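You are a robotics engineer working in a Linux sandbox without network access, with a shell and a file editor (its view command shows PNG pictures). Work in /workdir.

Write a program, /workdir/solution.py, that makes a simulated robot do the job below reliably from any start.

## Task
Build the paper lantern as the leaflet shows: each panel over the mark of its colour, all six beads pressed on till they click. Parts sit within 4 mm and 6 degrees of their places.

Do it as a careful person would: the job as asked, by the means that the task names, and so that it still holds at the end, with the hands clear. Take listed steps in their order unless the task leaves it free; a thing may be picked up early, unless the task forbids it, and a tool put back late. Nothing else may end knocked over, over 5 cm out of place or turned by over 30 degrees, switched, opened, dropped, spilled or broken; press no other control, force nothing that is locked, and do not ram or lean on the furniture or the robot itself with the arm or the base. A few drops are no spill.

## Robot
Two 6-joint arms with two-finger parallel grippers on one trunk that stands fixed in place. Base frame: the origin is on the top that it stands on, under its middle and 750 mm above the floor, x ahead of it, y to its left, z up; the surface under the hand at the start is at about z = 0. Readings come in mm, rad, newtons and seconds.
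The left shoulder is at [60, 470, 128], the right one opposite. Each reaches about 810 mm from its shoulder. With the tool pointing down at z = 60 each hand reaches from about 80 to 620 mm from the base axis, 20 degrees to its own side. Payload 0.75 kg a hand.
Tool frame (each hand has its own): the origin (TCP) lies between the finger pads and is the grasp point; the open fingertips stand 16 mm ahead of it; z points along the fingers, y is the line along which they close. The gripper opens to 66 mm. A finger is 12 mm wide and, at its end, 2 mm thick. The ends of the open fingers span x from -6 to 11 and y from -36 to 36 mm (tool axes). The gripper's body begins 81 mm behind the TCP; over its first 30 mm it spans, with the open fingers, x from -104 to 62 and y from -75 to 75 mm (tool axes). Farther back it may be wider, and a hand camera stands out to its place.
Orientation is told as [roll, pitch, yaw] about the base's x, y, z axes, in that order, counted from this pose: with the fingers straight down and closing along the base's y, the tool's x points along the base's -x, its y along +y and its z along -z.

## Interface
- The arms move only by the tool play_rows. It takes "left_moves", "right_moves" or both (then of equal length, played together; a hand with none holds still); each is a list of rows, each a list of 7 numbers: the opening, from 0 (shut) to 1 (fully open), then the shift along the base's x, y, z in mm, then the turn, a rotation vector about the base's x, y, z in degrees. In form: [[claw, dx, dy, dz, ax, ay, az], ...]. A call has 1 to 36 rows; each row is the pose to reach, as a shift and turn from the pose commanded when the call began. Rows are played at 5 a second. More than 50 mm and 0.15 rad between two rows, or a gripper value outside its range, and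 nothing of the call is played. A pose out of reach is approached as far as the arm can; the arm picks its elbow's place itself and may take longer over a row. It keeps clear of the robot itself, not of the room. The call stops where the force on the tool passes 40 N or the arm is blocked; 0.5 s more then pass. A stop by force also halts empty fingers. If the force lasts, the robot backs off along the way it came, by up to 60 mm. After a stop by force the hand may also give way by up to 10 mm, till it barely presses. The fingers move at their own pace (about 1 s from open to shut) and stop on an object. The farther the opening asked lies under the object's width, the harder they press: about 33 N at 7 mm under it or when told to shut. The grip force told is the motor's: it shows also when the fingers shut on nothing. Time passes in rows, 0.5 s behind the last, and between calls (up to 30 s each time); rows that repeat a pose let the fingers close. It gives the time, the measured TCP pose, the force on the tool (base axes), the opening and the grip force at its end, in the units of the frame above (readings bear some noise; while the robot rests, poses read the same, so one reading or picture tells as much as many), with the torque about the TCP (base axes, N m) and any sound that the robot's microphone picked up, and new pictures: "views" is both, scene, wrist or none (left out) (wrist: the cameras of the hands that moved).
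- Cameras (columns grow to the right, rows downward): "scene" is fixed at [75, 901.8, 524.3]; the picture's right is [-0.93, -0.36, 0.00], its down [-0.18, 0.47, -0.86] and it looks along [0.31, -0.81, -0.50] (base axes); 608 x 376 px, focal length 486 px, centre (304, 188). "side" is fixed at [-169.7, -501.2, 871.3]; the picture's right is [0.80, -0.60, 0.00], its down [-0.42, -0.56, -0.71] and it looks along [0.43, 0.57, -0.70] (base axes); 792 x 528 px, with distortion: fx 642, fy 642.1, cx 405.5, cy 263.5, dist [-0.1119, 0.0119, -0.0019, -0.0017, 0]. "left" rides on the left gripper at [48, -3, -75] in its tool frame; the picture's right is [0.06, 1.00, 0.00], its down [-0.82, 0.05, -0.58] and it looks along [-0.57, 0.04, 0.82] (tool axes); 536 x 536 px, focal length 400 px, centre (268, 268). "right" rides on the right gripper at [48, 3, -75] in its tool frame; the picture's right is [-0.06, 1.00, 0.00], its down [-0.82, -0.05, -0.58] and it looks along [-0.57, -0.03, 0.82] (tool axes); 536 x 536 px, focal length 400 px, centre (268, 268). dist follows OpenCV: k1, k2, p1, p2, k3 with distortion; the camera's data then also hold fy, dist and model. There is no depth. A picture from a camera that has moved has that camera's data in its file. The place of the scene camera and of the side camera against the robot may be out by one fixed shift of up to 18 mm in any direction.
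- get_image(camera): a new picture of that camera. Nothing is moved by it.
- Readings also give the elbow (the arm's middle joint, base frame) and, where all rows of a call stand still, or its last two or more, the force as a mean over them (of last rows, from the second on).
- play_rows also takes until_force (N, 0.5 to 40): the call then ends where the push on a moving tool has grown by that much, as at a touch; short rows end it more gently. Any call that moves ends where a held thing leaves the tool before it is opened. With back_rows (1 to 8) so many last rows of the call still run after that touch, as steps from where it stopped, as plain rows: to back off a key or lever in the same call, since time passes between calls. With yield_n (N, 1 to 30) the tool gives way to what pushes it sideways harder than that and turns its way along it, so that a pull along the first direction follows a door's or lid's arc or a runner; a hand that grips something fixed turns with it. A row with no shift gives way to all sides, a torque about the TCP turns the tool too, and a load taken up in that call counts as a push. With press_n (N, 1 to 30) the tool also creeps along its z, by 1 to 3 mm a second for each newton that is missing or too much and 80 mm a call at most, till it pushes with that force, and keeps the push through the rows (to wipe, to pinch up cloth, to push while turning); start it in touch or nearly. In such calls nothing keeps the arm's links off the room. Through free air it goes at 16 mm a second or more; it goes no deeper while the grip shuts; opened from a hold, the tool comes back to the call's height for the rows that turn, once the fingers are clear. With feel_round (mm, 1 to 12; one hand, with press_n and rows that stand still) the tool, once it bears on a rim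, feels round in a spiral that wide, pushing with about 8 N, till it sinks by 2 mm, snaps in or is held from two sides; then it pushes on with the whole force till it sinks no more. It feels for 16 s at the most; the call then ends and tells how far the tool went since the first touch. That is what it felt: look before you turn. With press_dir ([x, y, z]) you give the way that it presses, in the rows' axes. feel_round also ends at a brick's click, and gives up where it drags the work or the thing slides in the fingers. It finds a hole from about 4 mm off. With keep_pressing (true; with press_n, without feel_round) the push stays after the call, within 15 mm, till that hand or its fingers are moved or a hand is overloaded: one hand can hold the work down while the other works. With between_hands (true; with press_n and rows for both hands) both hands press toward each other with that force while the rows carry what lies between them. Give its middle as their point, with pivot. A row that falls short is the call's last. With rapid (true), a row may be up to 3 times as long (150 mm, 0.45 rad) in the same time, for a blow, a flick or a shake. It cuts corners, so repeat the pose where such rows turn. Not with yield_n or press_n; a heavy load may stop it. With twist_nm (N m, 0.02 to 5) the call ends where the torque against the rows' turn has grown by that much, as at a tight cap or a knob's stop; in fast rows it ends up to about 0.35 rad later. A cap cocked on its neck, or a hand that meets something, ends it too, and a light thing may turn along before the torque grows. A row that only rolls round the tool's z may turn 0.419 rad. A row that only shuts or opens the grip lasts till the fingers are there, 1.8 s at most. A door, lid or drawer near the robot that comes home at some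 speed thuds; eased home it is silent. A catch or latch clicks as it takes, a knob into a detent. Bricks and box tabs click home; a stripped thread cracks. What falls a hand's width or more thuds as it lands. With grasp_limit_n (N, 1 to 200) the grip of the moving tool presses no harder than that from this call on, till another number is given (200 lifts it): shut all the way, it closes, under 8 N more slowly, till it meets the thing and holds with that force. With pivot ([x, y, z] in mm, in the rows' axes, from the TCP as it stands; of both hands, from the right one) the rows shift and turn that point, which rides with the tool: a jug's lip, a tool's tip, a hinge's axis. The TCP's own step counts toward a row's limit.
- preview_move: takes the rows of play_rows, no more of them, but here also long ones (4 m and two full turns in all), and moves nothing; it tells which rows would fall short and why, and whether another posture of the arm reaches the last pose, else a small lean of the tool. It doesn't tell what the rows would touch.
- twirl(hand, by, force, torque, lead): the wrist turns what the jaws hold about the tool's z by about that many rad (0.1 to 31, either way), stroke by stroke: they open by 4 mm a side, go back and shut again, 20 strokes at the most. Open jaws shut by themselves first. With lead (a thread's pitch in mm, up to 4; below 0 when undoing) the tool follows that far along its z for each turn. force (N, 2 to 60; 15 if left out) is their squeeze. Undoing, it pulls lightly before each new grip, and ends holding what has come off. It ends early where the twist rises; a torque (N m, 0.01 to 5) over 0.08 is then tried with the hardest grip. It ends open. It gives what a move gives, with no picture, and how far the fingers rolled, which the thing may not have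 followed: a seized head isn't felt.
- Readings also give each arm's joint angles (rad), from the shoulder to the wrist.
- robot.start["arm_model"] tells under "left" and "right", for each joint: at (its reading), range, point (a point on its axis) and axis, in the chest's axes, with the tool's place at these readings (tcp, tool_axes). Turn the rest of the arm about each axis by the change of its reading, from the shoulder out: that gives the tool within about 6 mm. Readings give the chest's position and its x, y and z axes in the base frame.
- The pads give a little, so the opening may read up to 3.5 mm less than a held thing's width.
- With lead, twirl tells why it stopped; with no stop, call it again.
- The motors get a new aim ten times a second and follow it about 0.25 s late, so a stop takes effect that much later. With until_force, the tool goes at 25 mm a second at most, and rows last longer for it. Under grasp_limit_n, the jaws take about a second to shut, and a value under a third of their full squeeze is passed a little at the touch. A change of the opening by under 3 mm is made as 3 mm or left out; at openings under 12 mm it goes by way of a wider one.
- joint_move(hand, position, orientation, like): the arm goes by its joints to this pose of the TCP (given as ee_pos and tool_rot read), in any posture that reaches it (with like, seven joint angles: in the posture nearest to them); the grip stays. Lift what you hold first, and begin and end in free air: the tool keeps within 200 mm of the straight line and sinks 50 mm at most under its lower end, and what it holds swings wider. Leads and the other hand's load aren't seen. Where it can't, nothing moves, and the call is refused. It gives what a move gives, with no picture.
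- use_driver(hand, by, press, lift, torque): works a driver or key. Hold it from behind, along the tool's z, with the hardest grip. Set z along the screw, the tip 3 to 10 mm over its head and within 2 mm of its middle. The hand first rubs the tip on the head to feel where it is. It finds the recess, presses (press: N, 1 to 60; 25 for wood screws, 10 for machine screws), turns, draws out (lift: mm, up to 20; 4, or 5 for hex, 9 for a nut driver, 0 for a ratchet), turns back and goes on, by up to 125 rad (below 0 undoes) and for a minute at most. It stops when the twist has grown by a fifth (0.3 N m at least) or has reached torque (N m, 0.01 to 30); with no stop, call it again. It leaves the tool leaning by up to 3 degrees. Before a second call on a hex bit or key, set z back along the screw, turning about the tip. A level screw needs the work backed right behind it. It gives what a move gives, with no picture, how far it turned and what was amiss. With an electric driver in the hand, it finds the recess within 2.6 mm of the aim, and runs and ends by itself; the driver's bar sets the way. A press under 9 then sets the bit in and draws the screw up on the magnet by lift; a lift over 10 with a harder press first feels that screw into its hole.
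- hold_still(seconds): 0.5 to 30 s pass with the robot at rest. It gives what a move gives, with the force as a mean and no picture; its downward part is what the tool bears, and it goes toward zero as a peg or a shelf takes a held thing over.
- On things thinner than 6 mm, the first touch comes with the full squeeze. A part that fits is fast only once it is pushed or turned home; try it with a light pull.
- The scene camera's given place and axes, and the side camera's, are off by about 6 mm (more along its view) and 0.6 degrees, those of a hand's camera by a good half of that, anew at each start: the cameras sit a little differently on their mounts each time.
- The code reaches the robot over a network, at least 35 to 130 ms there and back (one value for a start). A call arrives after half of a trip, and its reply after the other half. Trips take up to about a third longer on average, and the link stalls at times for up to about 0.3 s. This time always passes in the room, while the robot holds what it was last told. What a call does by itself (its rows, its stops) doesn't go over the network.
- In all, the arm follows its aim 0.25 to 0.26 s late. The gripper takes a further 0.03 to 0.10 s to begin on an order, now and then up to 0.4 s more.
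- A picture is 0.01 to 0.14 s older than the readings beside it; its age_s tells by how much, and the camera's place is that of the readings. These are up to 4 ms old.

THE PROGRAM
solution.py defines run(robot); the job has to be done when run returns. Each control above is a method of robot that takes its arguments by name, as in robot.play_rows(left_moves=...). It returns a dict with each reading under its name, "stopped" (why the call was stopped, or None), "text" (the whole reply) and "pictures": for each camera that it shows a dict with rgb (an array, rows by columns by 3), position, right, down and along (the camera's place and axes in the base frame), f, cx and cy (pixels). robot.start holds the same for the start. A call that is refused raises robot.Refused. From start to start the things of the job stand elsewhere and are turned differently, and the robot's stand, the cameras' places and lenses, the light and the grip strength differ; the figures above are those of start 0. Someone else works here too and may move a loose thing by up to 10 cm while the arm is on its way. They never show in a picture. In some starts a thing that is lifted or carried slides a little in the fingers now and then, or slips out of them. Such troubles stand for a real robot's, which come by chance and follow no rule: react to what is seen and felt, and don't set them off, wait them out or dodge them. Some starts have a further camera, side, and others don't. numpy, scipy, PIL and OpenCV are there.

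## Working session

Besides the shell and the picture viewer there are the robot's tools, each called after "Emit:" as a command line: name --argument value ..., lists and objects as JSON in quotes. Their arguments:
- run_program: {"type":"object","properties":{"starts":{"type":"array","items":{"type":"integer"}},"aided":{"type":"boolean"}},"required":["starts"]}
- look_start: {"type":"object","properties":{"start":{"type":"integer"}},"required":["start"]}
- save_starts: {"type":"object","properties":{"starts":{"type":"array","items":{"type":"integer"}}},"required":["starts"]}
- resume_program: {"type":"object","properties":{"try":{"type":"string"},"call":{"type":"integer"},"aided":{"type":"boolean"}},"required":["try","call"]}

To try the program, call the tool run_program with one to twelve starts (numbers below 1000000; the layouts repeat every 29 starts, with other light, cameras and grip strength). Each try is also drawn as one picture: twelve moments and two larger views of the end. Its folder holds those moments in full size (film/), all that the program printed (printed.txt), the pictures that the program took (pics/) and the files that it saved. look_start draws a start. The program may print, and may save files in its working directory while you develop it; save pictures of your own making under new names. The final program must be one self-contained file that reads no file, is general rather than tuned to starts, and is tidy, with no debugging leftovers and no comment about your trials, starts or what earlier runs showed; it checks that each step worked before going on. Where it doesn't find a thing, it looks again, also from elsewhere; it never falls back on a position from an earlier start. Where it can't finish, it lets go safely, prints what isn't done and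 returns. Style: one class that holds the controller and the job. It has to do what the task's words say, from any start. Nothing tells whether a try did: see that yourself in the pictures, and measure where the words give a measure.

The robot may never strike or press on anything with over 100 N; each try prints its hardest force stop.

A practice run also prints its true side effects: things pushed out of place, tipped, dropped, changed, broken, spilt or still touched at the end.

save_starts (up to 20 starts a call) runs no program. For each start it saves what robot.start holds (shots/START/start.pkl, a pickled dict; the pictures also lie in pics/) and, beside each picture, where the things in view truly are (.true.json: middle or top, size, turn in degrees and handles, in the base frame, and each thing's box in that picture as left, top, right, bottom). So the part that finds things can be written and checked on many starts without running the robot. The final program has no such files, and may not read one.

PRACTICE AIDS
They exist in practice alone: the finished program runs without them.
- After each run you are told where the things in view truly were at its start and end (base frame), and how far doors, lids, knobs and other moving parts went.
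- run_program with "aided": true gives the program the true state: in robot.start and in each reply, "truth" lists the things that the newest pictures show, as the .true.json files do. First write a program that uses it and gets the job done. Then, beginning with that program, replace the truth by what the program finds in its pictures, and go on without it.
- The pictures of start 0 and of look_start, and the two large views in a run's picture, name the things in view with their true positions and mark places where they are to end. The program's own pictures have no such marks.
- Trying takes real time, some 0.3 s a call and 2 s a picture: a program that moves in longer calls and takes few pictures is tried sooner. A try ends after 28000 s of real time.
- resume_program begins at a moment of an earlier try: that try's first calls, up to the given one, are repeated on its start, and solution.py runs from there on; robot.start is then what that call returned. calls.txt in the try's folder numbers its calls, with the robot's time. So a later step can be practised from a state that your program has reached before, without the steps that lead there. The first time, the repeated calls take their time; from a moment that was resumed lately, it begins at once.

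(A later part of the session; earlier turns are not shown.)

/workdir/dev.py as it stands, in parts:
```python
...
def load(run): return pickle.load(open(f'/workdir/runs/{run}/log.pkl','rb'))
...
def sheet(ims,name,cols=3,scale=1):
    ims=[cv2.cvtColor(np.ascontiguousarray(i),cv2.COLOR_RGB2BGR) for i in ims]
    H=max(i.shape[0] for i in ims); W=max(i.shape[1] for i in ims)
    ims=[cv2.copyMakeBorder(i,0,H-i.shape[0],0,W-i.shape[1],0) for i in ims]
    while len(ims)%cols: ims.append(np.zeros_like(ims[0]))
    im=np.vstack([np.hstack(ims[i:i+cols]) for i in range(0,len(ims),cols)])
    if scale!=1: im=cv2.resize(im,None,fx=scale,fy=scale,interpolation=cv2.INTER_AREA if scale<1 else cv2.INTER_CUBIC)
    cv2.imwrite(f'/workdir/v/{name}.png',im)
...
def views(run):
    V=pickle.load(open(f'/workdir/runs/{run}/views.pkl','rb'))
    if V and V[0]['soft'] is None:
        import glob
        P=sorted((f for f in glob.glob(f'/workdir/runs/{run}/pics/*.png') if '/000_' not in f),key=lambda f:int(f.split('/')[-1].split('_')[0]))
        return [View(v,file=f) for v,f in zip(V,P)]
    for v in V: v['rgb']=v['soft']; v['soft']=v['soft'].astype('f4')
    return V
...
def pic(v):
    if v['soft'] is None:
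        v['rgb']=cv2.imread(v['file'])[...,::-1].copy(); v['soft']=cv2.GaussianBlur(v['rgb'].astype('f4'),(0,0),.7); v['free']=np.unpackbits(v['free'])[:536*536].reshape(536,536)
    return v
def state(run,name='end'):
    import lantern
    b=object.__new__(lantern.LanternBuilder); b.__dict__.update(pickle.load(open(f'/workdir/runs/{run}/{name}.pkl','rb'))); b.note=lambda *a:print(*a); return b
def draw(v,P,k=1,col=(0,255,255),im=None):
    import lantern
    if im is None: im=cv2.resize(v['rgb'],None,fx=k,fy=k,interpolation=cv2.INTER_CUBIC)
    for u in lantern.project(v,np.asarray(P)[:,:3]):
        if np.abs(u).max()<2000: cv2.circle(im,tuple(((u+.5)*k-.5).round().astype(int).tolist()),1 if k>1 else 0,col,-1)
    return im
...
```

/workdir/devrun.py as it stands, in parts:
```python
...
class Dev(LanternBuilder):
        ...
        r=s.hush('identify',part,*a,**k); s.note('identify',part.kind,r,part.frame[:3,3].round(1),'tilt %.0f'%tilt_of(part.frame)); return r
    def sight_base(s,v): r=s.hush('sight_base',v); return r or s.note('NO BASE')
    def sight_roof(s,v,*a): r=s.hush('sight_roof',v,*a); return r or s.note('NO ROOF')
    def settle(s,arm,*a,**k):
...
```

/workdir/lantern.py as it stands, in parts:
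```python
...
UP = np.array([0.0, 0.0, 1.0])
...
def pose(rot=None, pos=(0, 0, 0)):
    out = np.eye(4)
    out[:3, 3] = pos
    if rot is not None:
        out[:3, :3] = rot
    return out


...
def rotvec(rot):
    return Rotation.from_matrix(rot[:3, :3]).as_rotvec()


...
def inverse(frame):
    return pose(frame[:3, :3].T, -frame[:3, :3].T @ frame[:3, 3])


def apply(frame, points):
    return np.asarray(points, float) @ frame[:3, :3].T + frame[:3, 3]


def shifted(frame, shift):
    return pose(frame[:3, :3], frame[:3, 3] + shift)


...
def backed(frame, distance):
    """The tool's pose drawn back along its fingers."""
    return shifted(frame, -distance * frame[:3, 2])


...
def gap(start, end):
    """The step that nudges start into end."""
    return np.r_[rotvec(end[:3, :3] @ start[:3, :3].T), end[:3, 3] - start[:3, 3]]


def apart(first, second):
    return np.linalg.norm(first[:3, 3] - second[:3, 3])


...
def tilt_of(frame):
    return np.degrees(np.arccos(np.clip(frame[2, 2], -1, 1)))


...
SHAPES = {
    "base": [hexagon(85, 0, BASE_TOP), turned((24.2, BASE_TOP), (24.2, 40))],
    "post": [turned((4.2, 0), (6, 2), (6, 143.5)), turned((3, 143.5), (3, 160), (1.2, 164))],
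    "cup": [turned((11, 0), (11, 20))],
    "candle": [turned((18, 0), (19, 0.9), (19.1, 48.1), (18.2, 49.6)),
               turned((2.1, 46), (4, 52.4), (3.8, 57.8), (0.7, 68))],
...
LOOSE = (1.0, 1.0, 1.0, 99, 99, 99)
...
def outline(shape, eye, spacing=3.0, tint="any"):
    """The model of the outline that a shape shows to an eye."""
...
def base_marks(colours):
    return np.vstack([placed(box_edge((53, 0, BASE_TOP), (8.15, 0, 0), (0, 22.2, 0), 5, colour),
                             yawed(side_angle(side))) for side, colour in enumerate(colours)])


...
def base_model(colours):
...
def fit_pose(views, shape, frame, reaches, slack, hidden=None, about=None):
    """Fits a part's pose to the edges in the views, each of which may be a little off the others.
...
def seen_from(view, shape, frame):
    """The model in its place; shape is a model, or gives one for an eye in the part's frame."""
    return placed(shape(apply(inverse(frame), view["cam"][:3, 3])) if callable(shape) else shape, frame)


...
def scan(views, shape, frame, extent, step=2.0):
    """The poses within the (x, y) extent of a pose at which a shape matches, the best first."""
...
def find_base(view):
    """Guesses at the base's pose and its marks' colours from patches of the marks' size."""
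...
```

Emit:
run_program --starts '[3,4,5,6,7,8,9,10]' --aided true

```text
start 3: the program ran to its end; ended at 258 s after 149 calls; force stops 0; side effects: none; picture: runs/033_start3/film.png
truly, at the start (base frame, mm): lantern base middle [267.0, 190.0, 20.0], turned 92.0 degrees; bamboo post middle [470.0, 505.0, 90.0], turned -90.0 degrees; bamboo post middle [470.0, 430.0, 90.0], turned -90.0 degrees; bamboo post middle [470.0, 355.0, 90.0], turned -90.0 degrees; bamboo post middle [410.0, 505.0, 90.0], turned -90.0 degrees; bamboo post middle [410.0, 430.0, 90.0], turned -90.0 degrees; bamboo post middle [410.0, 355.0, 90.0], turned -90.0 degrees; battery candle middle [193.0, 343.0, 42.0], turned 91.0 degrees; lantern roof middle [268.0, -157.0, 30.0], turned 97.0 degrees; red lantern panel middle [484.0, -42.0, 84.0], turned -91.0 degrees; yellow lantern panel middle [438.0, -41.0, 84.0], turned -91.0 degrees; green lantern panel middle [392.0, -41.0, 84.0], turned -91.0 degrees; red lantern panel middle [437.0, -131.0, 84.0], turned -91.0 degrees; yellow lantern panel middle [391.0, -131.0, 84.0], turned -91.0 degrees; green lantern panel middle [483.0, -132.0, 84.0], turned -91.0 degrees; gold bead middle [348.0, 391.0, 18.0], turned 128.0 degrees
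truly, at the end (base frame, mm): lantern base middle [267.0, 190.0, 20.0], turned 92.0 degrees; bamboo post middle [195.0, 229.0, 90.0], turned -148.0 degrees; bamboo post middle [197.0, 147.0, 90.0], turned -162.0 degrees; bamboo post middle [269.0, 108.0, 90.0], turned -134.0 degrees; bamboo post middle [264.0, 272.0, 90.0], turned -133.0 degrees; bamboo post middle [336.0, 234.0, 90.0], turned -133.0 degrees; bamboo post middle [339.0, 152.0, 90.0], turned -120.0 degrees; battery candle middle [193.0, 343.0, 42.0], turned 91.0 degrees; lantern roof middle [268.0, -157.0, 30.0], turned 97.0 degrees; red lantern panel middle [484.0, -42.0, 84.0], turned -91.0 degrees; yellow lantern panel middle [438.0, -41.0, 84.0], turned -91.0 degrees; green lantern panel middle [392.0, -41.0, 84.0], turned -91.0 degrees; red lantern panel middle [437.0, -131.0, 84.0], turned -91.0 degrees; yellow lantern panel middle [391.0, -131.0, 84.0], turned -91.0 degrees; green lantern panel middle [483.0, -132.0, 84.0], turned -91.0 degrees; gold bead middle [348.0, 391.0, 18.0], turned 128.0 degrees

start 4: the program ran to its end; ended at 236 s after 137 calls; force stops 0; side effects: none; picture: runs/033_start4/film.png
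truly, at the start (base frame, mm): lantern base middle [221.0, 70.0, 20.0], turned 11.0 degrees; bamboo post middle [470.0, 455.0, 90.0], turned -90.0 degrees; bamboo post middle [470.0, 380.0, 90.0], turned -90.0 degrees; bamboo post middle [470.0, 305.0, 90.0], turned -90.0 degrees; bamboo post middle [410.0, 455.0, 90.0], turned -90.0 degrees; bamboo post middle [410.0, 380.0, 90.0], turned -90.0 degrees; bamboo post middle [410.0, 305.0, 90.0], turned -90.0 degrees; battery candle middle [210.0, 282.0, 42.0], turned -98.0 degrees; lantern roof middle [253.0, -251.0, 30.0], turned 85.0 degrees; red lantern panel middle [469.0, -122.0, 84.0], turned -89.0 degrees; yellow lantern panel middle [423.0, -122.0, 84.0], turned -89.0 degrees; green lantern panel middle [377.0, -123.0, 84.0], turned -89.0 degrees; red lantern panel middle [424.0, -212.0, 84.0], turned -89.0 degrees; yellow lantern panel middle [378.0, -213.0, 84.0], turned -89.0 degrees; green lantern panel middle [470.0, -212.0, 84.0], turned -89.0 degrees; gold bead middle [362.0, 474.0, 18.0], turned -166.0 degrees
truly, at the end (base frame, mm): lantern base middle [221.0, 70.0, 20.0], turned 11.0 degrees; bamboo post middle [168.0, 132.0, 90.0], turned -166.0 degrees; bamboo post middle [140.0, 55.0, 90.0], turned -166.0 degrees; bamboo post middle [194.0, -8.0, 90.0], turned -166.0 degrees; bamboo post middle [248.0, 147.0, 90.0], turned -152.0 degrees; bamboo post middle [301.0, 85.0, 90.0], turned -139.0 degrees; bamboo post middle [274.0, 8.0, 90.0], turned -139.0 degrees; battery candle middle [210.0, 282.0, 42.0], turned -98.0 degrees; lantern roof middle [253.0, -251.0, 30.0], turned 85.0 degrees; red lantern panel middle [469.0, -122.0, 84.0], turned -89.0 degrees; yellow lantern panel middle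 [423.0, -122.0, 84.0], turned -89.0 degrees; green lantern panel middle [377.0, -123.0, 84.0], turned -89.0 degrees; red lantern panel middle [424.0, -212.0, 84.0], turned -89.0 degrees; yellow lantern panel middle [378.0, -213.0, 84.0], turned -89.0 degrees; green lantern panel middle [470.0, -212.0, 84.0], turned -89.0 degrees; gold bead middle [362.0, 473.0, 18.0], turned -166.0 degrees

start 5: the program ran to its end; ended at 183 s after 110 calls; force stops 0; side effects: none; picture: runs/033_start5/film.png
truly, at the start (base frame, mm): lantern base middle [293.0, 174.0, 20.0], turned -90.0 degrees; bamboo post middle [469.0, 503.0, 90.0], turned -90.0 degrees; bamboo post middle [469.0, 428.0, 90.0], turned -90.0 degrees; bamboo post middle [468.0, 353.0, 90.0], turned -90.0 degrees; bamboo post middle [409.0, 503.0, 90.0], turned -90.0 degrees; bamboo post middle [409.0, 428.0, 90.0], turned -90.0 degrees; bamboo post middle [408.0, 353.0, 90.0], turned -90.0 degrees; battery candle middle [201.0, 425.0, 42.0], turned -18.0 degrees; lantern roof middle [226.0, -87.0, 30.0], turned -18.0 degrees; red lantern panel middle [463.0, -56.0, 84.0], turned -92.0 degrees; yellow lantern panel middle [417.0, -55.0, 84.0], turned -92.0 degrees; green lantern panel middle [371.0, -54.0, 84.0], turned -92.0 degrees; red lantern panel middle [414.0, -145.0, 84.0], turned -92.0 degrees; yellow lantern panel middle [368.0, -144.0, 84.0], turned -92.0 degrees; green lantern panel middle [460.0, -146.0, 84.0], turned -92.0 degrees; gold bead middle [242.0, 502.0, 18.0], turned 59.0 degrees
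truly, at the end (base frame, mm): lantern base middle [293.0, 174.0, 20.0], turned -90.0 degrees; bamboo post middle [469.0, 504.0, 90.0], turned -90.0 degrees; bamboo post middle [364.0, 214.0, 90.0], turned -123.0 degrees; bamboo post middle [292.0, 92.0, 90.0], turned -155.0 degrees; bamboo post middle [409.0, 504.0, 90.0], turned -90.0 degrees; bamboo post middle [409.0, 429.0, 90.0], turned -90.0 degrees; bamboo post middle [363.0, 132.0, 90.0], turned -121.0 degrees; battery candle middle [201.0, 425.0, 42.0], turned -18.0 degrees; lantern roof middle [226.0, -87.0, 30.0], turned -18.0 degrees; red lantern panel middle [463.0, -56.0, 84.0], turned -92.0 degrees; yellow lantern panel middle [417.0, -55.0, 84.0], turned -92.0 degrees; green lantern panel middle [371.0, -54.0, 84.0], turned -92.0 degrees; red lantern panel middle [414.0, -145.0, 84.0], turned -92.0 degrees; yellow lantern panel middle [368.0, -144.0, 84.0], turned -92.0 degrees; green lantern panel middle [460.0, -146.0, 84.0], turned -92.0 degrees; gold bead middle [242.0, 502.0, 18.0], turned 60.0 degrees
1320, in take
    raise RuntimeError(f"the {part.kind} is not where it was")
RuntimeError: the post is not where it was

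start 6: the program ran to its end; ended at 244 s after 135 calls; force stops 0; side effects: none; picture: runs/033_start6/film.png
truly, at the start (base frame, mm): lantern base middle [230.0, 141.0, 20.0], turned -6.0 degrees; bamboo post middle [470.0, 505.0, 90.0], turned -90.0 degrees; bamboo post middle [470.0, 430.0, 90.0], turned -90.0 degrees; bamboo post middle [470.0, 355.0, 90.0], turned -90.0 degrees; bamboo post middle [410.0, 505.0, 90.0], turned -90.0 degrees; bamboo post middle [410.0, 430.0, 90.0], turned -90.0 degrees; bamboo post middle [410.0, 355.0, 90.0], turned -90.0 degrees; battery candle middle [194.0, 495.0, 42.0], turned 144.0 degrees; lantern roof middle [204.0, -118.0, 30.0], turned 17.0 degrees; red lantern panel middle [462.0, -65.0, 84.0], turned -85.0 degrees; yellow lantern panel middle [417.0, -69.0, 84.0], turned -85.0 degrees; green lantern panel middle [371.0, -73.0, 84.0], turned -85.0 degrees; red lantern panel middle [424.0, -159.0, 84.0], turned -85.0 degrees; yellow lantern panel middle [379.0, -163.0, 84.0], turned -85.0 degrees; green lantern panel middle [470.0, -155.0, 84.0], turned -85.0 degrees; gold bead middle [224.0, 563.0, 10.0], turned 130.0 degrees
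truly, at the end (base frame, mm): lantern base middle [230.0, 141.0, 20.0], turned -6.0 degrees; bamboo post middle [197.0, 216.0, 90.0], turned -156.0 degrees; bamboo post middle [279.0, 207.0, 90.0], turned -153.0 degrees; bamboo post middle [311.0, 132.0, 90.0], turned -130.0 degrees; bamboo post middle [148.0, 150.0, 90.0], turned -173.0 degrees; bamboo post middle [181.0, 75.0, 90.0], turned -167.0 degrees; bamboo post middle [263.0, 66.0, 90.0], turned -143.0 degrees; battery candle middle [194.0, 495.0, 42.0], turned 144.0 degrees; lantern roof middle [204.0, -118.0, 30.0], turned 17.0 degrees; red lantern panel middle [462.0, -65.0, 84.0], turned -85.0 degrees; yellow lantern panel middle [417.0, -69.0, 84.0], turned -85.0 degrees; green lantern panel middle [371.0, -73.0, 84.0], turned -85.0 degrees; red lantern panel middle [424.0, -159.0, 84.0], turned -85.0 degrees; yellow lantern panel middle [379.0, -163.0, 84.0], turned -85.0 degrees; green lantern panel middle [470.0, -155.0, 84.0], turned -85.0 degrees; gold bead middle [224.0, 563.0, 10.0], turned 130.0 degrees

start 7: the program ran to its end; ended at 234 s after 135 calls; force stops 0; side effects: none; picture: runs/033_start7/film.png
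truly, at the start (base frame, mm): lantern base middle [301.0, 127.0, 20.0], turned -90.0 degrees; bamboo post middle [470.0, 455.0, 90.0], turned -90.0 degrees; bamboo post middle [470.0, 380.0, 90.0], turned -90.0 degrees; bamboo post middle [470.0, 305.0, 90.0], turned -90.0 degrees; bamboo post middle [410.0, 455.0, 90.0], turned -90.0 degrees; bamboo post middle [410.0, 380.0, 90.0], turned -90.0 degrees; bamboo post middle [410.0, 305.0, 90.0], turned -90.0 degrees; battery candle middle [332.0, 347.0, 42.0], turned 4.0 degrees; lantern roof middle [181.0, -183.0, 30.0], turned 179.0 degrees; red lantern panel middle [479.0, -115.0, 84.0], turned -92.0 degrees; yellow lantern panel middle [433.0, -113.0, 84.0], turned -92.0 degrees; green lantern panel middle [387.0, -111.0, 84.0], turned -92.0 degrees; red lantern panel middle [429.0, -203.0, 84.0], turned -92.0 degrees; yellow lantern panel middle [383.0, -201.0, 84.0], turned -92.0 degrees; green lantern panel middle [475.0, -205.0, 84.0], turned -92.0 degrees; gold bead middle [286.0, 277.0, 18.0], turned 124.0 degrees
truly, at the end (base frame, mm): lantern base middle [301.0, 127.0, 20.0], turned -90.0 degrees; bamboo post middle [231.0, 168.0, 90.0], turned -150.0 degrees; bamboo post middle [230.0, 86.0, 90.0], turned -135.0 degrees; bamboo post middle [300.0, 45.0, 90.0], turned -136.0 degrees; bamboo post middle [302.0, 209.0, 90.0], turned -136.0 degrees; bamboo post middle [372.0, 167.0, 90.0], turned -120.0 degrees; bamboo post middle [372.0, 85.0, 90.0], turned -120.0 degrees; battery candle middle [332.0, 347.0, 42.0], turned 4.0 degrees; lantern roof middle [181.0, -183.0, 30.0], turned 179.0 degrees; red lantern panel middle [479.0, -115.0, 84.0], turned -92.0 degrees; yellow lantern panel middle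 [433.0, -113.0, 84.0], turned -92.0 degrees; green lantern panel middle [387.0, -111.0, 84.0], turned -92.0 degrees; red lantern panel middle [429.0, -203.0, 84.0], turned -92.0 degrees; yellow lantern panel middle [383.0, -201.0, 84.0], turned -92.0 degrees; green lantern panel middle [475.0, -205.0, 84.0], turned -92.0 degrees; gold bead middle [286.0, 277.0, 18.0], turned 124.0 degrees

start 8: the program ran to its end; ended at 44 s after 27 calls; force stops 0; side effects: none; picture: runs/033_start8/film.png
truly, at the start (base frame, mm): lantern base middle [280.0, 165.0, 20.0], turned -83.0 degrees; bamboo post middle [470.0, 505.0, 90.0], turned -90.0 degrees; bamboo post middle [470.0, 430.0, 90.0], turned -90.0 degrees; bamboo post middle [470.0, 355.0, 90.0], turned -90.0 degrees; bamboo post middle [410.0, 505.0, 90.0], turned -90.0 degrees; bamboo post middle [410.0, 430.0, 90.0], turned -90.0 degrees; bamboo post middle [410.0, 355.0, 90.0], turned -90.0 degrees; battery candle middle [256.0, 355.0, 42.0], turned -167.0 degrees; lantern roof middle [181.0, -109.0, 30.0], turned 174.0 degrees; red lantern panel middle [474.0, -77.0, 84.0], turned -93.0 degrees; yellow lantern panel middle [428.0, -75.0, 84.0], turned -93.0 degrees; green lantern panel middle [383.0, -73.0, 84.0], turned -93.0 degrees; red lantern panel middle [424.0, -165.0, 84.0], turned -93.0 degrees; yellow lantern panel middle [378.0, -163.0, 84.0], turned -93.0 degrees; green lantern panel middle [470.0, -167.0, 84.0], turned -93.0 degrees; gold bead middle [316.0, 572.0, 9.0], turned -57.0 degrees
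truly, at the end (base frame, mm): lantern base middle [280.0, 165.0, 20.0], turned -83.0 degrees; bamboo post middle [470.0, 505.0, 90.0], turned -90.0 degrees; bamboo post middle [470.0, 430.0, 90.0], turned -90.0 degrees; bamboo post middle [470.0, 355.0, 90.0], turned -90.0 degrees; bamboo post middle [410.0, 505.0, 90.0], turned -90.0 degrees; bamboo post middle [410.0, 430.0, 90.0], turned -90.0 degrees; bamboo post middle [410.0, 355.0, 90.0], turned -90.0 degrees; battery candle middle [256.0, 355.0, 42.0], turned -167.0 degrees; lantern roof middle [181.0, -109.0, 30.0], turned 174.0 degrees; red lantern panel middle [474.0, -77.0, 84.0], turned -93.0 degrees; yellow lantern panel middle [428.0, -75.0, 84.0], turned -93.0 degrees; green lantern panel middle [383.0, -73.0, 84.0], turned -93.0 degrees; red lantern panel middle [424.0, -165.0, 84.0], turned -93.0 degrees; yellow lantern panel middle [378.0, -163.0, 84.0], turned -93.0 degrees; green lantern panel middle [470.0, -167.0, 84.0], turned -93.0 degrees; gold bead middle [316.0, 572.0, 9.0], turned -57.0 degrees
elf.see(arm, apply(self.base.frame, 20 * UP), look))
TypeError: unsupported operand type(s) for +: 'int' and 'NoneType'

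start 9: the program ran to its end; ended at 235 s after 139 calls; force stops 0; side effects: none; picture: runs/033_start9/film.png
truly, at the start (base frame, mm): lantern base middle [297.0, 148.0, 20.0], turned -92.0 degrees; bamboo post middle [470.0, 455.0, 90.0], turned -90.0 degrees; bamboo post middle [470.0, 380.0, 90.0], turned -90.0 degrees; bamboo post middle [470.0, 305.0, 90.0], turned -90.0 degrees; bamboo post middle [410.0, 455.0, 90.0], turned -90.0 degrees; bamboo post middle [410.0, 380.0, 90.0], turned -90.0 degrees; bamboo post middle [410.0, 305.0, 90.0], turned -90.0 degrees; battery candle middle [287.0, 512.0, 37.0], turned 180.0 degrees; lantern roof middle [256.0, -160.0, 30.0], turned -4.0 degrees; red lantern panel middle [478.0, -99.0, 84.0], turned -89.0 degrees; yellow lantern panel middle [432.0, -100.0, 84.0], turned -89.0 degrees; green lantern panel middle [386.0, -101.0, 84.0], turned -89.0 degrees; red lantern panel middle [434.0, -190.0, 84.0], turned -89.0 degrees; yellow lantern panel middle [388.0, -191.0, 84.0], turned -89.0 degrees; green lantern panel middle [480.0, -189.0, 84.0], turned -89.0 degrees; gold bead middle [246.0, 374.0, 18.0], turned -25.0 degrees
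truly, at the end (base frame, mm): lantern base middle [297.0, 148.0, 20.0], turned -92.0 degrees; bamboo post middle [227.0, 191.0, 90.0], turned -152.0 degrees; bamboo post middle [225.0, 110.0, 90.0], turned -153.0 degrees; bamboo post middle [294.0, 66.0, 90.0], turned -153.0 degrees; bamboo post middle [300.0, 230.0, 90.0], turned -138.0 degrees; bamboo post middle [369.0, 186.0, 90.0], turned -123.0 degrees; bamboo post middle [367.0, 104.0, 90.0], turned -124.0 degrees; battery candle middle [287.0, 512.0, 37.0], turned 180.0 degrees; lantern roof middle [256.0, -160.0, 30.0], turned -4.0 degrees; red lantern panel middle [478.0, -99.0, 84.0], turned -89.0 degrees; yellow lantern panel middle [432.0, -100.0, 84.0], turned -89.0 degrees; green lantern panel middle [386.0, -101.0, 84.0], turned -89.0 degrees; red lantern panel middle [434.0, -190.0, 84.0], turned -89.0 degrees; yellow lantern panel middle [388.0, -191.0, 84.0], turned -89.0 degrees; green lantern panel middle [480.0, -189.0, 84.0], turned -89.0 degrees; gold bead middle [246.0, 374.0, 18.0], turned -25.0 degrees

start 10: the program ran to its end; ended at 251 s after 139 calls; force stops 0; side effects: none; picture: runs/033_start10/film.png
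truly, at the start (base frame, mm): lantern base middle [226.0, 150.0, 20.0], turned -106.0 degrees; bamboo post middle [455.0, 496.0, 90.0], turned -93.0 degrees; bamboo post middle [451.0, 421.0, 90.0], turned -93.0 degrees; bamboo post middle [447.0, 347.0, 90.0], turned -93.0 degrees; bamboo post middle [395.0, 500.0, 90.0], turned -93.0 degrees; bamboo post middle [391.0, 425.0, 90.0], turned -93.0 degrees; bamboo post middle [387.0, 350.0, 90.0], turned -93.0 degrees; battery candle middle [205.0, 386.0, 42.0], turned 167.0 degrees; lantern roof middle [194.0, -119.0, 30.0], turned 106.0 degrees; red lantern panel middle [467.0, -65.0, 84.0], turned -87.0 degrees; yellow lantern panel middle [421.0, -68.0, 84.0], turned -87.0 degrees; green lantern panel middle [375.0, -70.0, 84.0], turned -87.0 degrees; red lantern panel middle [426.0, -157.0, 84.0], turned -87.0 degrees; yellow lantern panel middle [380.0, -160.0, 84.0], turned -87.0 degrees; green lantern panel middle [472.0, -155.0, 84.0], turned -87.0 degrees; gold bead middle [241.0, 336.0, 18.0], turned 55.0 degrees
truly, at the end (base frame, mm): lantern base middle [226.0, 150.0, 20.0], turned -106.0 degrees; bamboo post middle [168.0, 209.0, 90.0], turned -156.0 degrees; bamboo post middle [146.0, 130.0, 90.0], turned -174.0 degrees; bamboo post middle [203.0, 71.0, 90.0], turned -156.0 degrees; bamboo post middle [248.0, 229.0, 90.0], turned -143.0 degrees; bamboo post middle [305.0, 170.0, 90.0], turned -125.0 degrees; bamboo post middle [283.0, 91.0, 90.0], turned -140.0 degrees; battery candle middle [206.0, 386.0, 42.0], turned 167.0 degrees; lantern roof middle [194.0, -119.0, 30.0], turned 106.0 degrees; red lantern panel middle [467.0, -65.0, 84.0], turned -87.0 degrees; yellow lantern panel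 middle [421.0, -68.0, 84.0], turned -87.0 degrees; green lantern panel middle [375.0, -70.0, 84.0], turned -87.0 degrees; red lantern panel middle [426.0, -157.0, 84.0], turned -87.0 degrees; yellow lantern panel middle [380.0, -160.0, 84.0], turned -87.0 degrees; green lantern panel middle [472.0, -155.0, 84.0], turned -87.0 degrees; gold bead middle [241.0, 336.0, 18.0], turned 55.0 degrees
```

```bash
cd /workdir; sed -i "s/return r or s.note('NO BASE')/return r or bool(s.note('NO BASE'))/; s/return r or s.note('NO ROOF')/return r or bool(s.note('NO ROOF'))/" devrun.py; tail -5 runs/033_start5/dbg.txt | cut -c1-120; tail -4 runs/033_start8/dbg.txt | cut -c1-100; for n in 3 4 5 6 7 9 10; do echo -n "$n take/verify: "; grep "fit post" runs/033_start$n/dbg.txt | awk '{printf "%s/%s ", $6,$8}'; echo; grep "hold post" runs/033_start$n/dbg.txt | sed 's/.*share//; s/good [0-9]* \[[^]]*\]//; s/open.*//' | tr -s ' ' | tr '\n' ';'; echo; done; cat > t10.py <<'E'
from dev import *
from lantern import *
ims=[]
V=views('033_start5'); v=pic(V[-1]); im=v['rgb'].copy()
for k,F in v['parts']:
    if k=='post': im=draw(v,seen_from(v,post_model,F),1,(0,0,255),im)
ims.append(im)
V=views('033_start8'); ims.append(pic(V[-1])['rgb'])
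sheet(ims,'a',2)
E
python3 t10.py
```

```text
[108 t178 v28] CHECKPOINT s03
[108 t178 v28] plan left post [472. 509.   7.] score 11.5 lean 0 cpu 0.4
[110 t183 v29]   fit post 1 share 0.15 good 10 [ 0.1  0.5 -0. ] [-0.9  2.8  0. ]
[110 t183 v29] take:1320 < set_post:1535 < job:5 < main:86 RuntimeError: the post is not where it was
[110 t183 v29] CHECKPOINT end
[27 t44 v12] NO BASE
[27 t44 v12] survey_base:1165 < job:4 < main:86 TypeError: unsupported operand type(s) for +: 'int' 
[27 t44 v12] CHECKPOINT end
3 take/verify: 1/0.74 1/0.90 1/0.70 1/0.80 1/0.76 1/0.83 1/0.66 1/0.76 1/0.77 1/0.86 1/0.75 1/0.80 
 0.83 [-0.6 0.2 -4.3] ; 0.84 [0.4 0.1 4. ] ; 0.83 [ 0.2 0.2 -0.1] ; 0.84 [-1.1 0.2 0.2] ; 0.90 [0.1 0.2 0.2] ; 0.81 [-1.7 0.2 1.6] ; 0.85 [-0.4 0.2 -0.2] ;
4 take/verify: 1/0.74 1/0.86 1/0.75 1/0.75 1/0.75 1/0.82 1/0.75 1/0.86 1/0.83 1/0.74 1/0.76 1/0.85 
 0.87 [-0.4 -0.4 0.2] ; 0.73 [-0.4 -0.3 -0.7] ; 0.85 [-0.1 -0.4 -1.1] ; 0.87 [-0. -0.4 -0.5] ; 0.83 [-0.3 -0.3 0.6] ; 0.81 [-0.8 -0.3 -0.1] ;
5 take/verify: 1/0.63 1/0.72 1/0.46 1/0.77 1/0.50 1/0.67 1/0.15 
 0.72 [ 1.5 0.1 -1. ] ; 0.76 [ 0.7 0.1 -0.9] ; 0.64 [ 1.5 -0.5 -2.1] ; 0.71 [-0.6 0.4 -0.6] ; 0.72 [ 1.3 -0. -4.4] ; 0.80 [0.1 0.1 1.6] ;
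6 take/verify: 1/0.77 1/0.93 1/0.74 1/0.91 1/0.73 1/0.80 1/0.84 1/0.81 1/0.75 1/0.84 1/0.86 1/0.81 
 0.86 [-0.2 0.5 0.4] ; 0.84 [ 0.6 0.5 -0.4] ; 0.87 [ 0.4 0.5 -0.2] ; 0.83 [ 0.9 0.5 -0.9] ; 0.78 [ 0. 0.5 -0.7] ; 0.84 [-0.4 0.5 0.2] ;
7 take/verify: 1/0.74 1/0.85 1/0.77 1/0.84 1/0.80 1/0.90 1/0.75 1/0.83 1/0.75 1/0.85 1/0.80 1/0.88 
 0.88 [0.2 0.1 0.7] ; 0.86 [ 0.8 0.1 -0.4] ; 0.88 [0. 0.1 0.4] ; 0.84 [0.2 0.1 0. ] ; 0.81 [-0.1 0.2 0.7] ; 0.84 [ 0.5 0.1 -0.2] ;
9 take/verify: 1/0.79 1/0.88 1/0.80 1/0.88 1/0.81 1/0.82 1/0.79 1/0.86 1/0.76 1/0.73 1/0.82 1/0.81 
 0.83 [ 0.4 -0.2 -3.5] ; 0.86 [ 0.7 -0.3 -0.2] ; 0.85 [-0. -0.2 0.3] ; 0.91 [ 0.4 -0.3 -0.3] ; 0.80 [-0.7 -0.2 0.5] ; 0.87 [-0.2 -0.3 0.3] ;
10 take/verify: 1/0.79 1/0.93 1/0.79 1/0.86 1/0.75 1/0.85 1/0.85 1/0.89 1/0.76 1/0.88 1/0.82 1/0.89 
 0.80 [-0.2 1.3 0.1] ; 0.81 [-0.3 1.3 0. ] ; 0.70 [-0.9 1.4 -2. ] ; 0.83 [-0.3 1.3 0.9] ; 0.79 [-0.6 1.2 0. ] ; 0.82 [-0.5 1.2 0.4] ;
```

View /workdir/v/a.png

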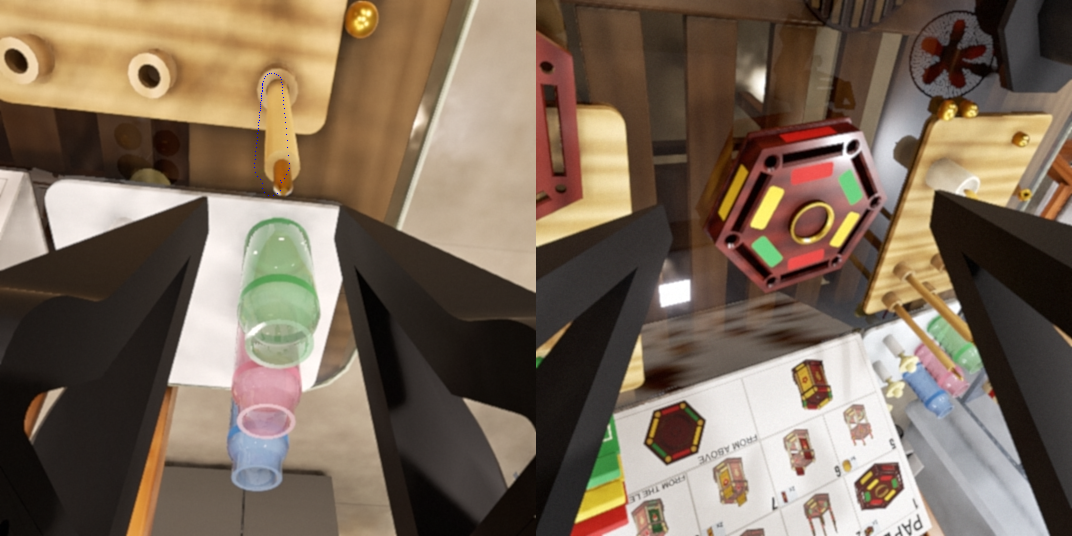

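```bash
cd /workdir; cat > t10.py <<'E'
from dev import *
from lantern import *
for n in (3,4,5,6,7,9,10):
    V=views(f'033_start{n}'); b=state(f'033_start{n}'); v=[v for v in V if sum(k=='post' for k,F in v['parts'])==6][0]
    import json,glob
    T={(t['name'],tuple(t['centre'])) for f in glob.glob(f'/workdir/shots/{n}/pics/*.true.json') for t in json.load(open(f))['things']}
    P=np.array([c for k,c in T if 'post' in k]); B=np.array([c for k,c in T if 'base' in k][0])
    E=np.array([apply(F,82*UP)-P[np.linalg.norm(P-apply(F,82*UP),axis=1).argmin()] for k,F in v['parts'] if k=='post'])
    print(n,'base',(b.base.frame[:2,3]-B[:2]).round(1),'posts',E.mean(0).round(1),E.std(0).round(1),'off',np.degrees(b.left.offsets).round(1),np.degrees(rotvec(b.left.stand)).round(1),b.left.stand[:3,3].round(1),b.left.mount[:3,3].round(1),len(b.sightings),len(b.marks))
V=views('033_start8'); v=pic(V[-1]); b=state('033_start8')
G=find_base(v); print(b.base.frame[:3,3],[(g[0][:3,3],g[1][:3]) for g in G],b.colours)
for frame,col in [(b.base.frame,b.colours)]+G:
    f=fit_pose([v],base_marks(col),frame,(10,6,4),LOOSE); f2=fit_pose([v],base_model(col),f.frame,(3,2),LOOSE); print(f.share,f2.share,f2.good,f2.frame[:3,3],tilt_of(f2.frame))
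E
python3 t10.py; grep -n "fit post\|plan" runs/033_start5/dbg.txt | cut -c1-110
```

```text
3 base [-1.   0.8] posts [-4.3  3.4  0.1] [0.6 0.2 0.4] off [-0.6  0.2  1.   0.1 -0.4  0.4] [ 0.2 -0.7  0. ] [ 0.1  0.2 -1.1] [1.5 1.3 7.2] 11 1
4 base [10.4  4.2] posts [4.9 6.7 0.8] [1.5 0.7 0.9] off [-0.5  0.  -0.3 -1.1 -1.7 -0.7] [-0.  -0.3  0.1] [-0.4 -0.6 -1.1] [ 0.9 -1.4  1.6] 11 1
1:[36 t65 v16] plan left post [412. 359.   9.] score 11.7 lean 0 cpu 0.3
2:[38 t69 v17]   fit post 1 share 0.63 good 42 [-0.1 -0.3  0. ] [ 1.9  0.8 -0. ]
12:[52 t90 v19]   fit post 1 share 0.72 good 44 [ 0.2  0.  -0. ] [-1.   0.8  1.7]
14:[52 t90 v19] plan left post [470. 360.   6.] score 11.3 lean 0 cpu 0.6
15:[54 t95 v20]   fit post 1 share 0.46 good 28 [-0.5 -0.1  0. ] [1.1 0.7 0. ]
35:[83 t138 v24]   fit post 1 share 0.77 good 47 [ 0.2 -0.1 -0. ] [-0.2  1.8  0.9]
37:[83 t138 v24] plan left post [473. 434.   7.] score 11.5 lean 0 cpu 0.5
38:[85 t143 v25]   fit post 1 share 0.50 good 32 [-0.3  0.6 -0. ] [-1.1  1.6  0.1]
53:[108 t178 v28]   fit post 1 share 0.67 good 39 [ 0.5  0.4 -0. ] [-0.9  0.7  1.5]
55:[108 t178 v28] plan left post [472. 509.   7.] score 11.5 lean 0 cpu 0.4
56:[110 t183 v29]   fit post 1 share 0.15 good 10 [ 0.1  0.5 -0. ] [-0.9  2.8  0. ]Traceback (most recent call last):
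  File "/workdir/t10.py", line 4, in <module>
    V=views(f'033_start{n}'); b=state(f'033_start{n}'); v=[v for v in V if sum(k=='post' for k,F in v['parts'])==6][0]
                                                          ~~~~~~~~~~~~~~~~~~~~~~~~~~~~~~~~~~~~~~~~~~~~~~~~~~~~~~~~~^^^
IndexError: list index out of range
```

```bash
cd /workdir; sed -i 's/==6\]\[0\]/>=4][0]/' t10.py; python3 t10.py; cat > t11.py <<'E'
from dev import *
from lantern import *
V=views('033_start5'); ims=[]
for v in V[13:16]:
    pic(v); im=v['rgb'].copy()
    for k,F in V[16]['parts']:
        if k=='post': im=draw(v,seen_from(v,functools.partial(outline,SHAPES['post'],spacing=5),F),1,(0,0,255),im)
    ims.append(im[60:400,60:480])
sheet(ims,'a',3,1.0)
E
python3 t11.py
```

```text
3 base [-1.   0.8] posts [-4.3  3.4  0.1] [0.6 0.2 0.4] off [-0.6  0.2  1.   0.1 -0.4  0.4] [ 0.2 -0.7  0. ] [ 0.1  0.2 -1.1] [1.5 1.3 7.2] 11 1
4 base [10.4  4.2] posts [4.9 6.7 0.8] [1.5 0.7 0.9] off [-0.5  0.  -0.3 -1.1 -1.7 -0.7] [-0.  -0.3  0.1] [-0.4 -0.6 -1.1] [ 0.9 -1.4  1.6] 11 1
5 base [7.3 6.7] posts [ 3.5  5.8 -0.8] [0.3 0.2 1. ] off [-0.2 -0.3  0.  -1.7 -1.   1.3] [-0.1  0.3  0.1] [-0.6 -0.2  1.1] [-2.5 -2.3 -4.5] 11 1
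6 base [-4.3 -0.7] posts [-0.9 -3.1 -1. ] [1.  0.5 0.5] off [ 0.9 -0.1  0.  -0.7  0.5 -0.6] [-0.1  0.2 -0.1] [0.2 0.5 0.4] [2.8 2.4 6.4] 11 1
7 base [ 3.3 -3.5] posts [-0.  -1.3  1.4] [0.9 0.4 0.3] off [-2.8 -0.3 -0.7  6.6  1.5  0.8] [0.  0.3 0.1] [ 0.9 -0.4  1.4] [ 1.6 -4.5  7. ] 11 1
9 base [ 0.3 -3.2] posts [ 4.  -6.  -0.7] [1.1 0.7 0.3] off [ 1.  -0.   0.  -0.4 -2.1 -0.3] [ 0. -0. -0.] [-0.6  0.4  0.3] [ 1.5 -1.8 -8.5] 11 1
10 base [-6.8  2.3] posts [-5.8  1.5 -1.2] [0.7 0.3 0.4] off [ 0.8 -0.   0.1 -1.7  1.2  0.1] [-0.1  0.  -0. ] [-0.5  0.6  0.6] [-1.4  0.4 -3.2] 11 1
[289.23 163.5    0.  ] [(array([286.58, 157.28,   0.  ]), ('yellow', 'green', 'red')), (array([286.56, 157.44,   0.  ]), ('yellow', 'green', 'red')), (array([286.54, 157.6 ,   0.  ]), ('green', 'red', 'yellow'))] ('yellow', 'green', 'red', 'yellow', 'green', 'red')
0.7623408558663892 0.44327731060403947 230.50420151410052 [288.   158.38  -1.92] 0.5714219361872533
0.7300951233466835 0.4390986570609937 228.33130167171674 [287.99 158.38  -1.94] 0.5401182430982743
0.7218491763291401 0.43310486898152134 225.21453187039108 [287.98 158.34  -1.82] 0.6198216461577724
0.74156687263525 0.4302518401441466 223.73095687495623 [288.01 158.3   -1.83] 0.8025033153612793
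```

View /workdir/v/a.png

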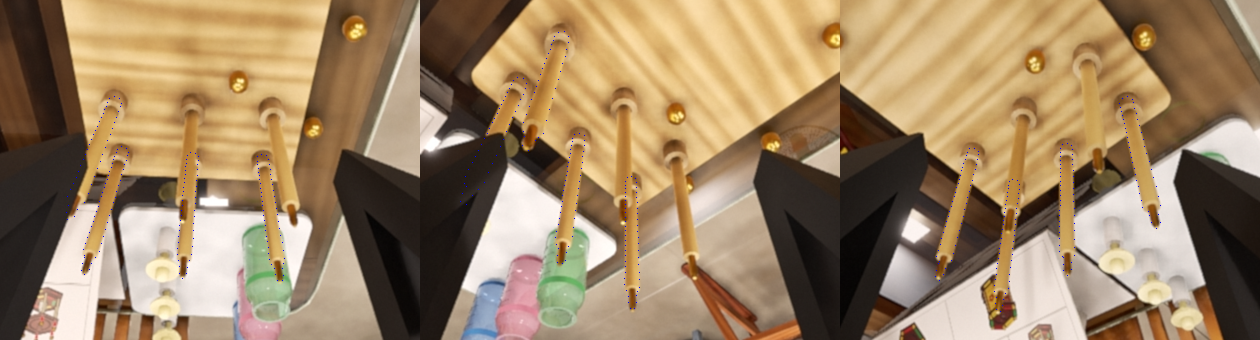

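```bash
cd /workdir; cat > t11.py <<'E'
from dev import *
from lantern import *
for n in (3,4,5,6,7,9,10):
    V=views(f'033_start{n}'); b=state(f'033_start{n}'); k=[k for k,v in enumerate(V) if any(p=='post' for p,F in v['parts'])][0]; vs=[pic(v) for v in V[k-3:k]]
    middle=np.array([430,b.base.frame[1,3]+265,8])
    G=scan(vs,functools.partial(outline,SHAPES['post'],spacing=8),pose(None,middle),(100,160))
    out=[]
    for s,F in G[:10]:
        f=fit_pose(vs,post_model,F,(4,2),(.02,.02,.001,9,9,3)); out.append('%d,%d:%.2f/%.2f'%(*f.frame[:2,3],s,f.share))
    print(n,*out)
V=views('033_start5'); v=pic(V[-1]); ims=[]
for k,F in v['parts']:
    if k=='post' and abs(F[1,3]-509)<5:
        for reach in ((7,4,2),(12,7,4,2)):
            f=fit_pose([v],post_model,F,reach,(.02,.02,.01,6,6,.5)); print(f.share,gap(F,f.frame)); ims.append(draw(v,seen_from(v,post_model,f.frame),4,(0,0,255))[220:820,960:1280])
sheet(ims,'a',3,1.0)
E
python3 t11.py
```

```text
3 467,358:0.87/0.55 465,508:0.83/0.61 466,434:0.83/0.56 406,358:0.80/0.58 406,434:0.77/0.48 405,508:0.77/0.45 447,368:0.62/0.32 487,349:0.61/0.41 418,329:0.61/0.31 414,340:0.60/0.25
4 476,312:0.92/0.60 416,310:0.86/0.58 473,461:0.80/0.60 475,386:0.79/0.56 414,386:0.77/0.43 413,460:0.73/0.46 482,471:0.67/0.47 495,318:0.62/0.30 459,319:0.61/0.35 468,457:0.60/0.38
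5 469,359:0.86/0.39 471,508:0.80/0.44 472,433:0.77/0.41 412,434:0.76/0.27 411,359:0.75/0.47 412,509:0.72/0.32 485,364:0.65/0.22 491,514:0.63/0.24 419,342:0.61/0.25 494,352:0.61/0.30
6 410,427:0.85/0.45 467,351:0.84/0.58 469,501:0.82/0.54 408,427:0.82/0.42 407,352:0.82/0.59 469,426:0.82/0.57 409,502:0.76/0.48 408,351:0.72/0.58 490,507:0.65/0.36 409,502:0.63/0.51
7 471,304:0.88/0.62 410,379:0.86/0.48 470,379:0.86/0.62 469,454:0.84/0.61 411,303:0.82/0.60 409,452:0.77/0.49 408,453:0.77/0.44 491,294:0.72/0.41 408,306:0.68/0.49 491,294:0.68/0.40
9 472,297:0.87/0.65 473,373:0.86/0.68 475,448:0.85/0.60 415,449:0.83/0.54 412,299:0.83/0.60 414,374:0.81/0.53 475,448:0.78/0.63 482,280:0.74/0.45 415,448:0.71/0.52 494,286:0.68/0.43
10 450,497:0.87/0.59 385,427:0.86/0.48 445,422:0.86/0.66 440,347:0.86/0.66 380,351:0.85/0.65 449,497:0.80/0.60 389,501:0.79/0.55 449,497:0.68/0.59 450,497:0.62/0.62 468,502:0.62/0.31
0.3327204694530579 [-0.01  0.   -0.   -2.87  1.96 -0.02]
0.463956484323821 [-0.01  0.02 -0.   -2.72  2.25  0.11]
```

View /workdir/v/a.png

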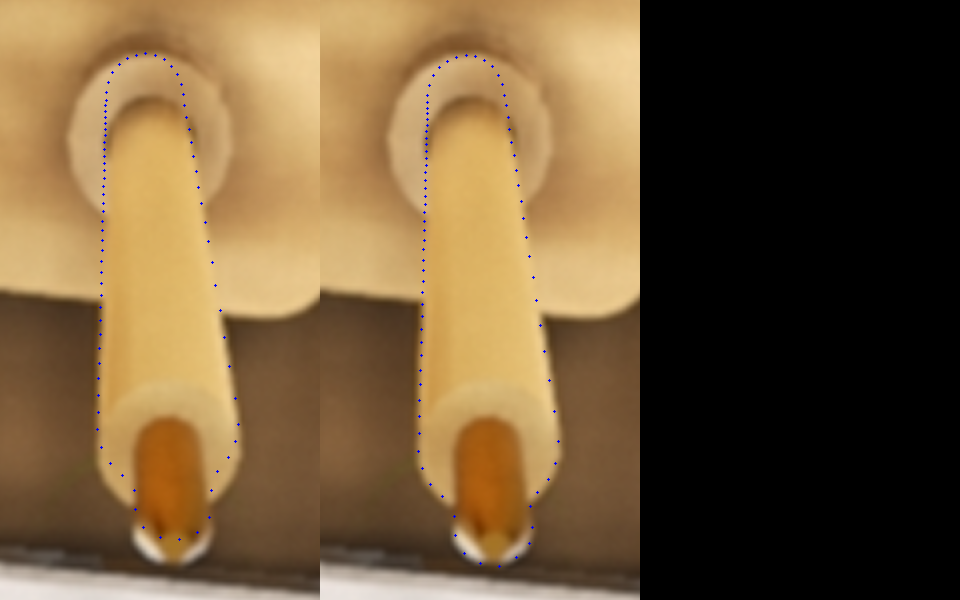

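```bash
cd /workdir; cat > t11.py <<'E'
from dev import *
from lantern import *
def pm(eye):
    body=outline(SHAPES['post'],eye,1.5); pin=outline(SHAPES['post'][1:],eye,1.)
    return np.vstack([body[body[:,2]<143.6],pin[(pin[:,2]>144)|(eye[2]>150)]])
ims=[]
for n in (3,5,9,10):
    V=views(f'033_start{n}'); out=[]
    for k,v in enumerate(V):
        if v['held']:
            pic(v); F=v['held'][0][1]; tips=backed(v['tool'],-12); r=[]
            for model in (post_model,pm):
                fits=[fit_pose([v],model,shifted(F,tips[:3,:3]@s),(14,8,4,2),(.03,.06,.03,4,1,4),about=tips) for s in ((0,0,0),(4,0,0),(-4,0,0),(0,0,4),(0,0,-4))]
                f=max(fits,key=lambda f:f.good*(1-apart(f.frame,F)/100)); r.append(('%.2f'%f.share,apply(inverse(v['tool'])@f.frame,136*UP).round(1)))
            print(n,k,*r[0],*r[1])
            if (n,k) in((3,16),(3,17),(5,18),(5,17)): ims.append(draw(v,seen_from(v,pm,f.frame),2,(0,0,255))[300:900,380:700])
sheet(ims,'a',4,1.0)
E
python3 t11.py
```

```text
3 17 0.84 [-1.6  0.2 -1.9] 0.74 [-2.3  0.2 -1.3]
3 18 0.87 [-1.3  0.1 -2.4] 0.71 [-1.3  0.1 -5.8]
3 21 0.82 [-0.4  0.5 -7.6] 0.75 [-1.2  0.4 -2. ]
3 24 0.83 [-1.3  0.  -1.3] 0.78 [-1.6  0.1 -0.8]
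3 27 0.89 [ 0.8  0.1 -0.8] 0.77 [ 0.3  0.  -0.7]
3 30 0.81 [-2.2  0.2  2.2] 0.76 [-2.4  0.3  2.1]
3 33 0.84 [-0.3  0.2  1.1] 0.75 [-1.   0.2  1.6]
5 17 0.72 [ 0.9  0.1 -5.3] 0.61 [ 0.1  0.1 -5.4]
5 20 0.70 [ 1.2  0.4 -7.1] 0.72 [ 1.6  0.3 -9.7]
5 21 0.76 [ 1.2  0.3 -6.5] 0.70 [ 2.8  0.2 -6.5]
5 22 0.66 [ 1.9 -0.3 -9.9] 0.61 [ 2.3 -0.3 -9.9]
5 25 0.68 [ 1.8  0.2 -5.9] 0.69 [ 2.1  0.2 -5.2]
5 26 0.80 [ 2.5  0.2 -1.6] 0.72 [ 2.5  0.3 -2.7]
9 17 0.83 [ 0.1 -0.1 -0.9] 0.76 [-0.7 -0.1 -0.4]
9 20 0.87 [ 0.5 -0.1  0.5] 0.81 [-0.2 -0.1  0.9]
9 23 0.84 [-1.8 -0.3 -0.3] 0.82 [-2.5 -0.2  0.3]
9 26 0.89 [ 1.8 -0.2  0.1] 0.81 [ 1.1 -0.2  0.8]
9 29 0.82 [-1.2 -0.2 -2.3] 0.79 [-1.7 -0.2 -2. ]
9 32 0.86 [-0.  -0.3 -0.7] 0.80 [-1.  -0.3  0.2]
10 17 0.77 [-1.3  1.3  1. ] 0.80 [-1.4  1.4  0.6]
10 20 0.80 [ 0.3  1.2 -1.4] 0.76 [-0.3  1.3 -1.1]
10 23 0.70 [-1.8  1.5 -3.6] 0.70 [-2.8  1.5  0.1]
10 26 0.77 [ 0.5  1.3 -4. ] 0.81 [1.  1.3 1.2]
10 29 0.79 [-0.8  1.2 -0.5] 0.71 [-0.4  1.2  1.1]
10 32 0.85 [-1.   1.3 -1.3] 0.78 [-2.   1.4 -0.4]
```

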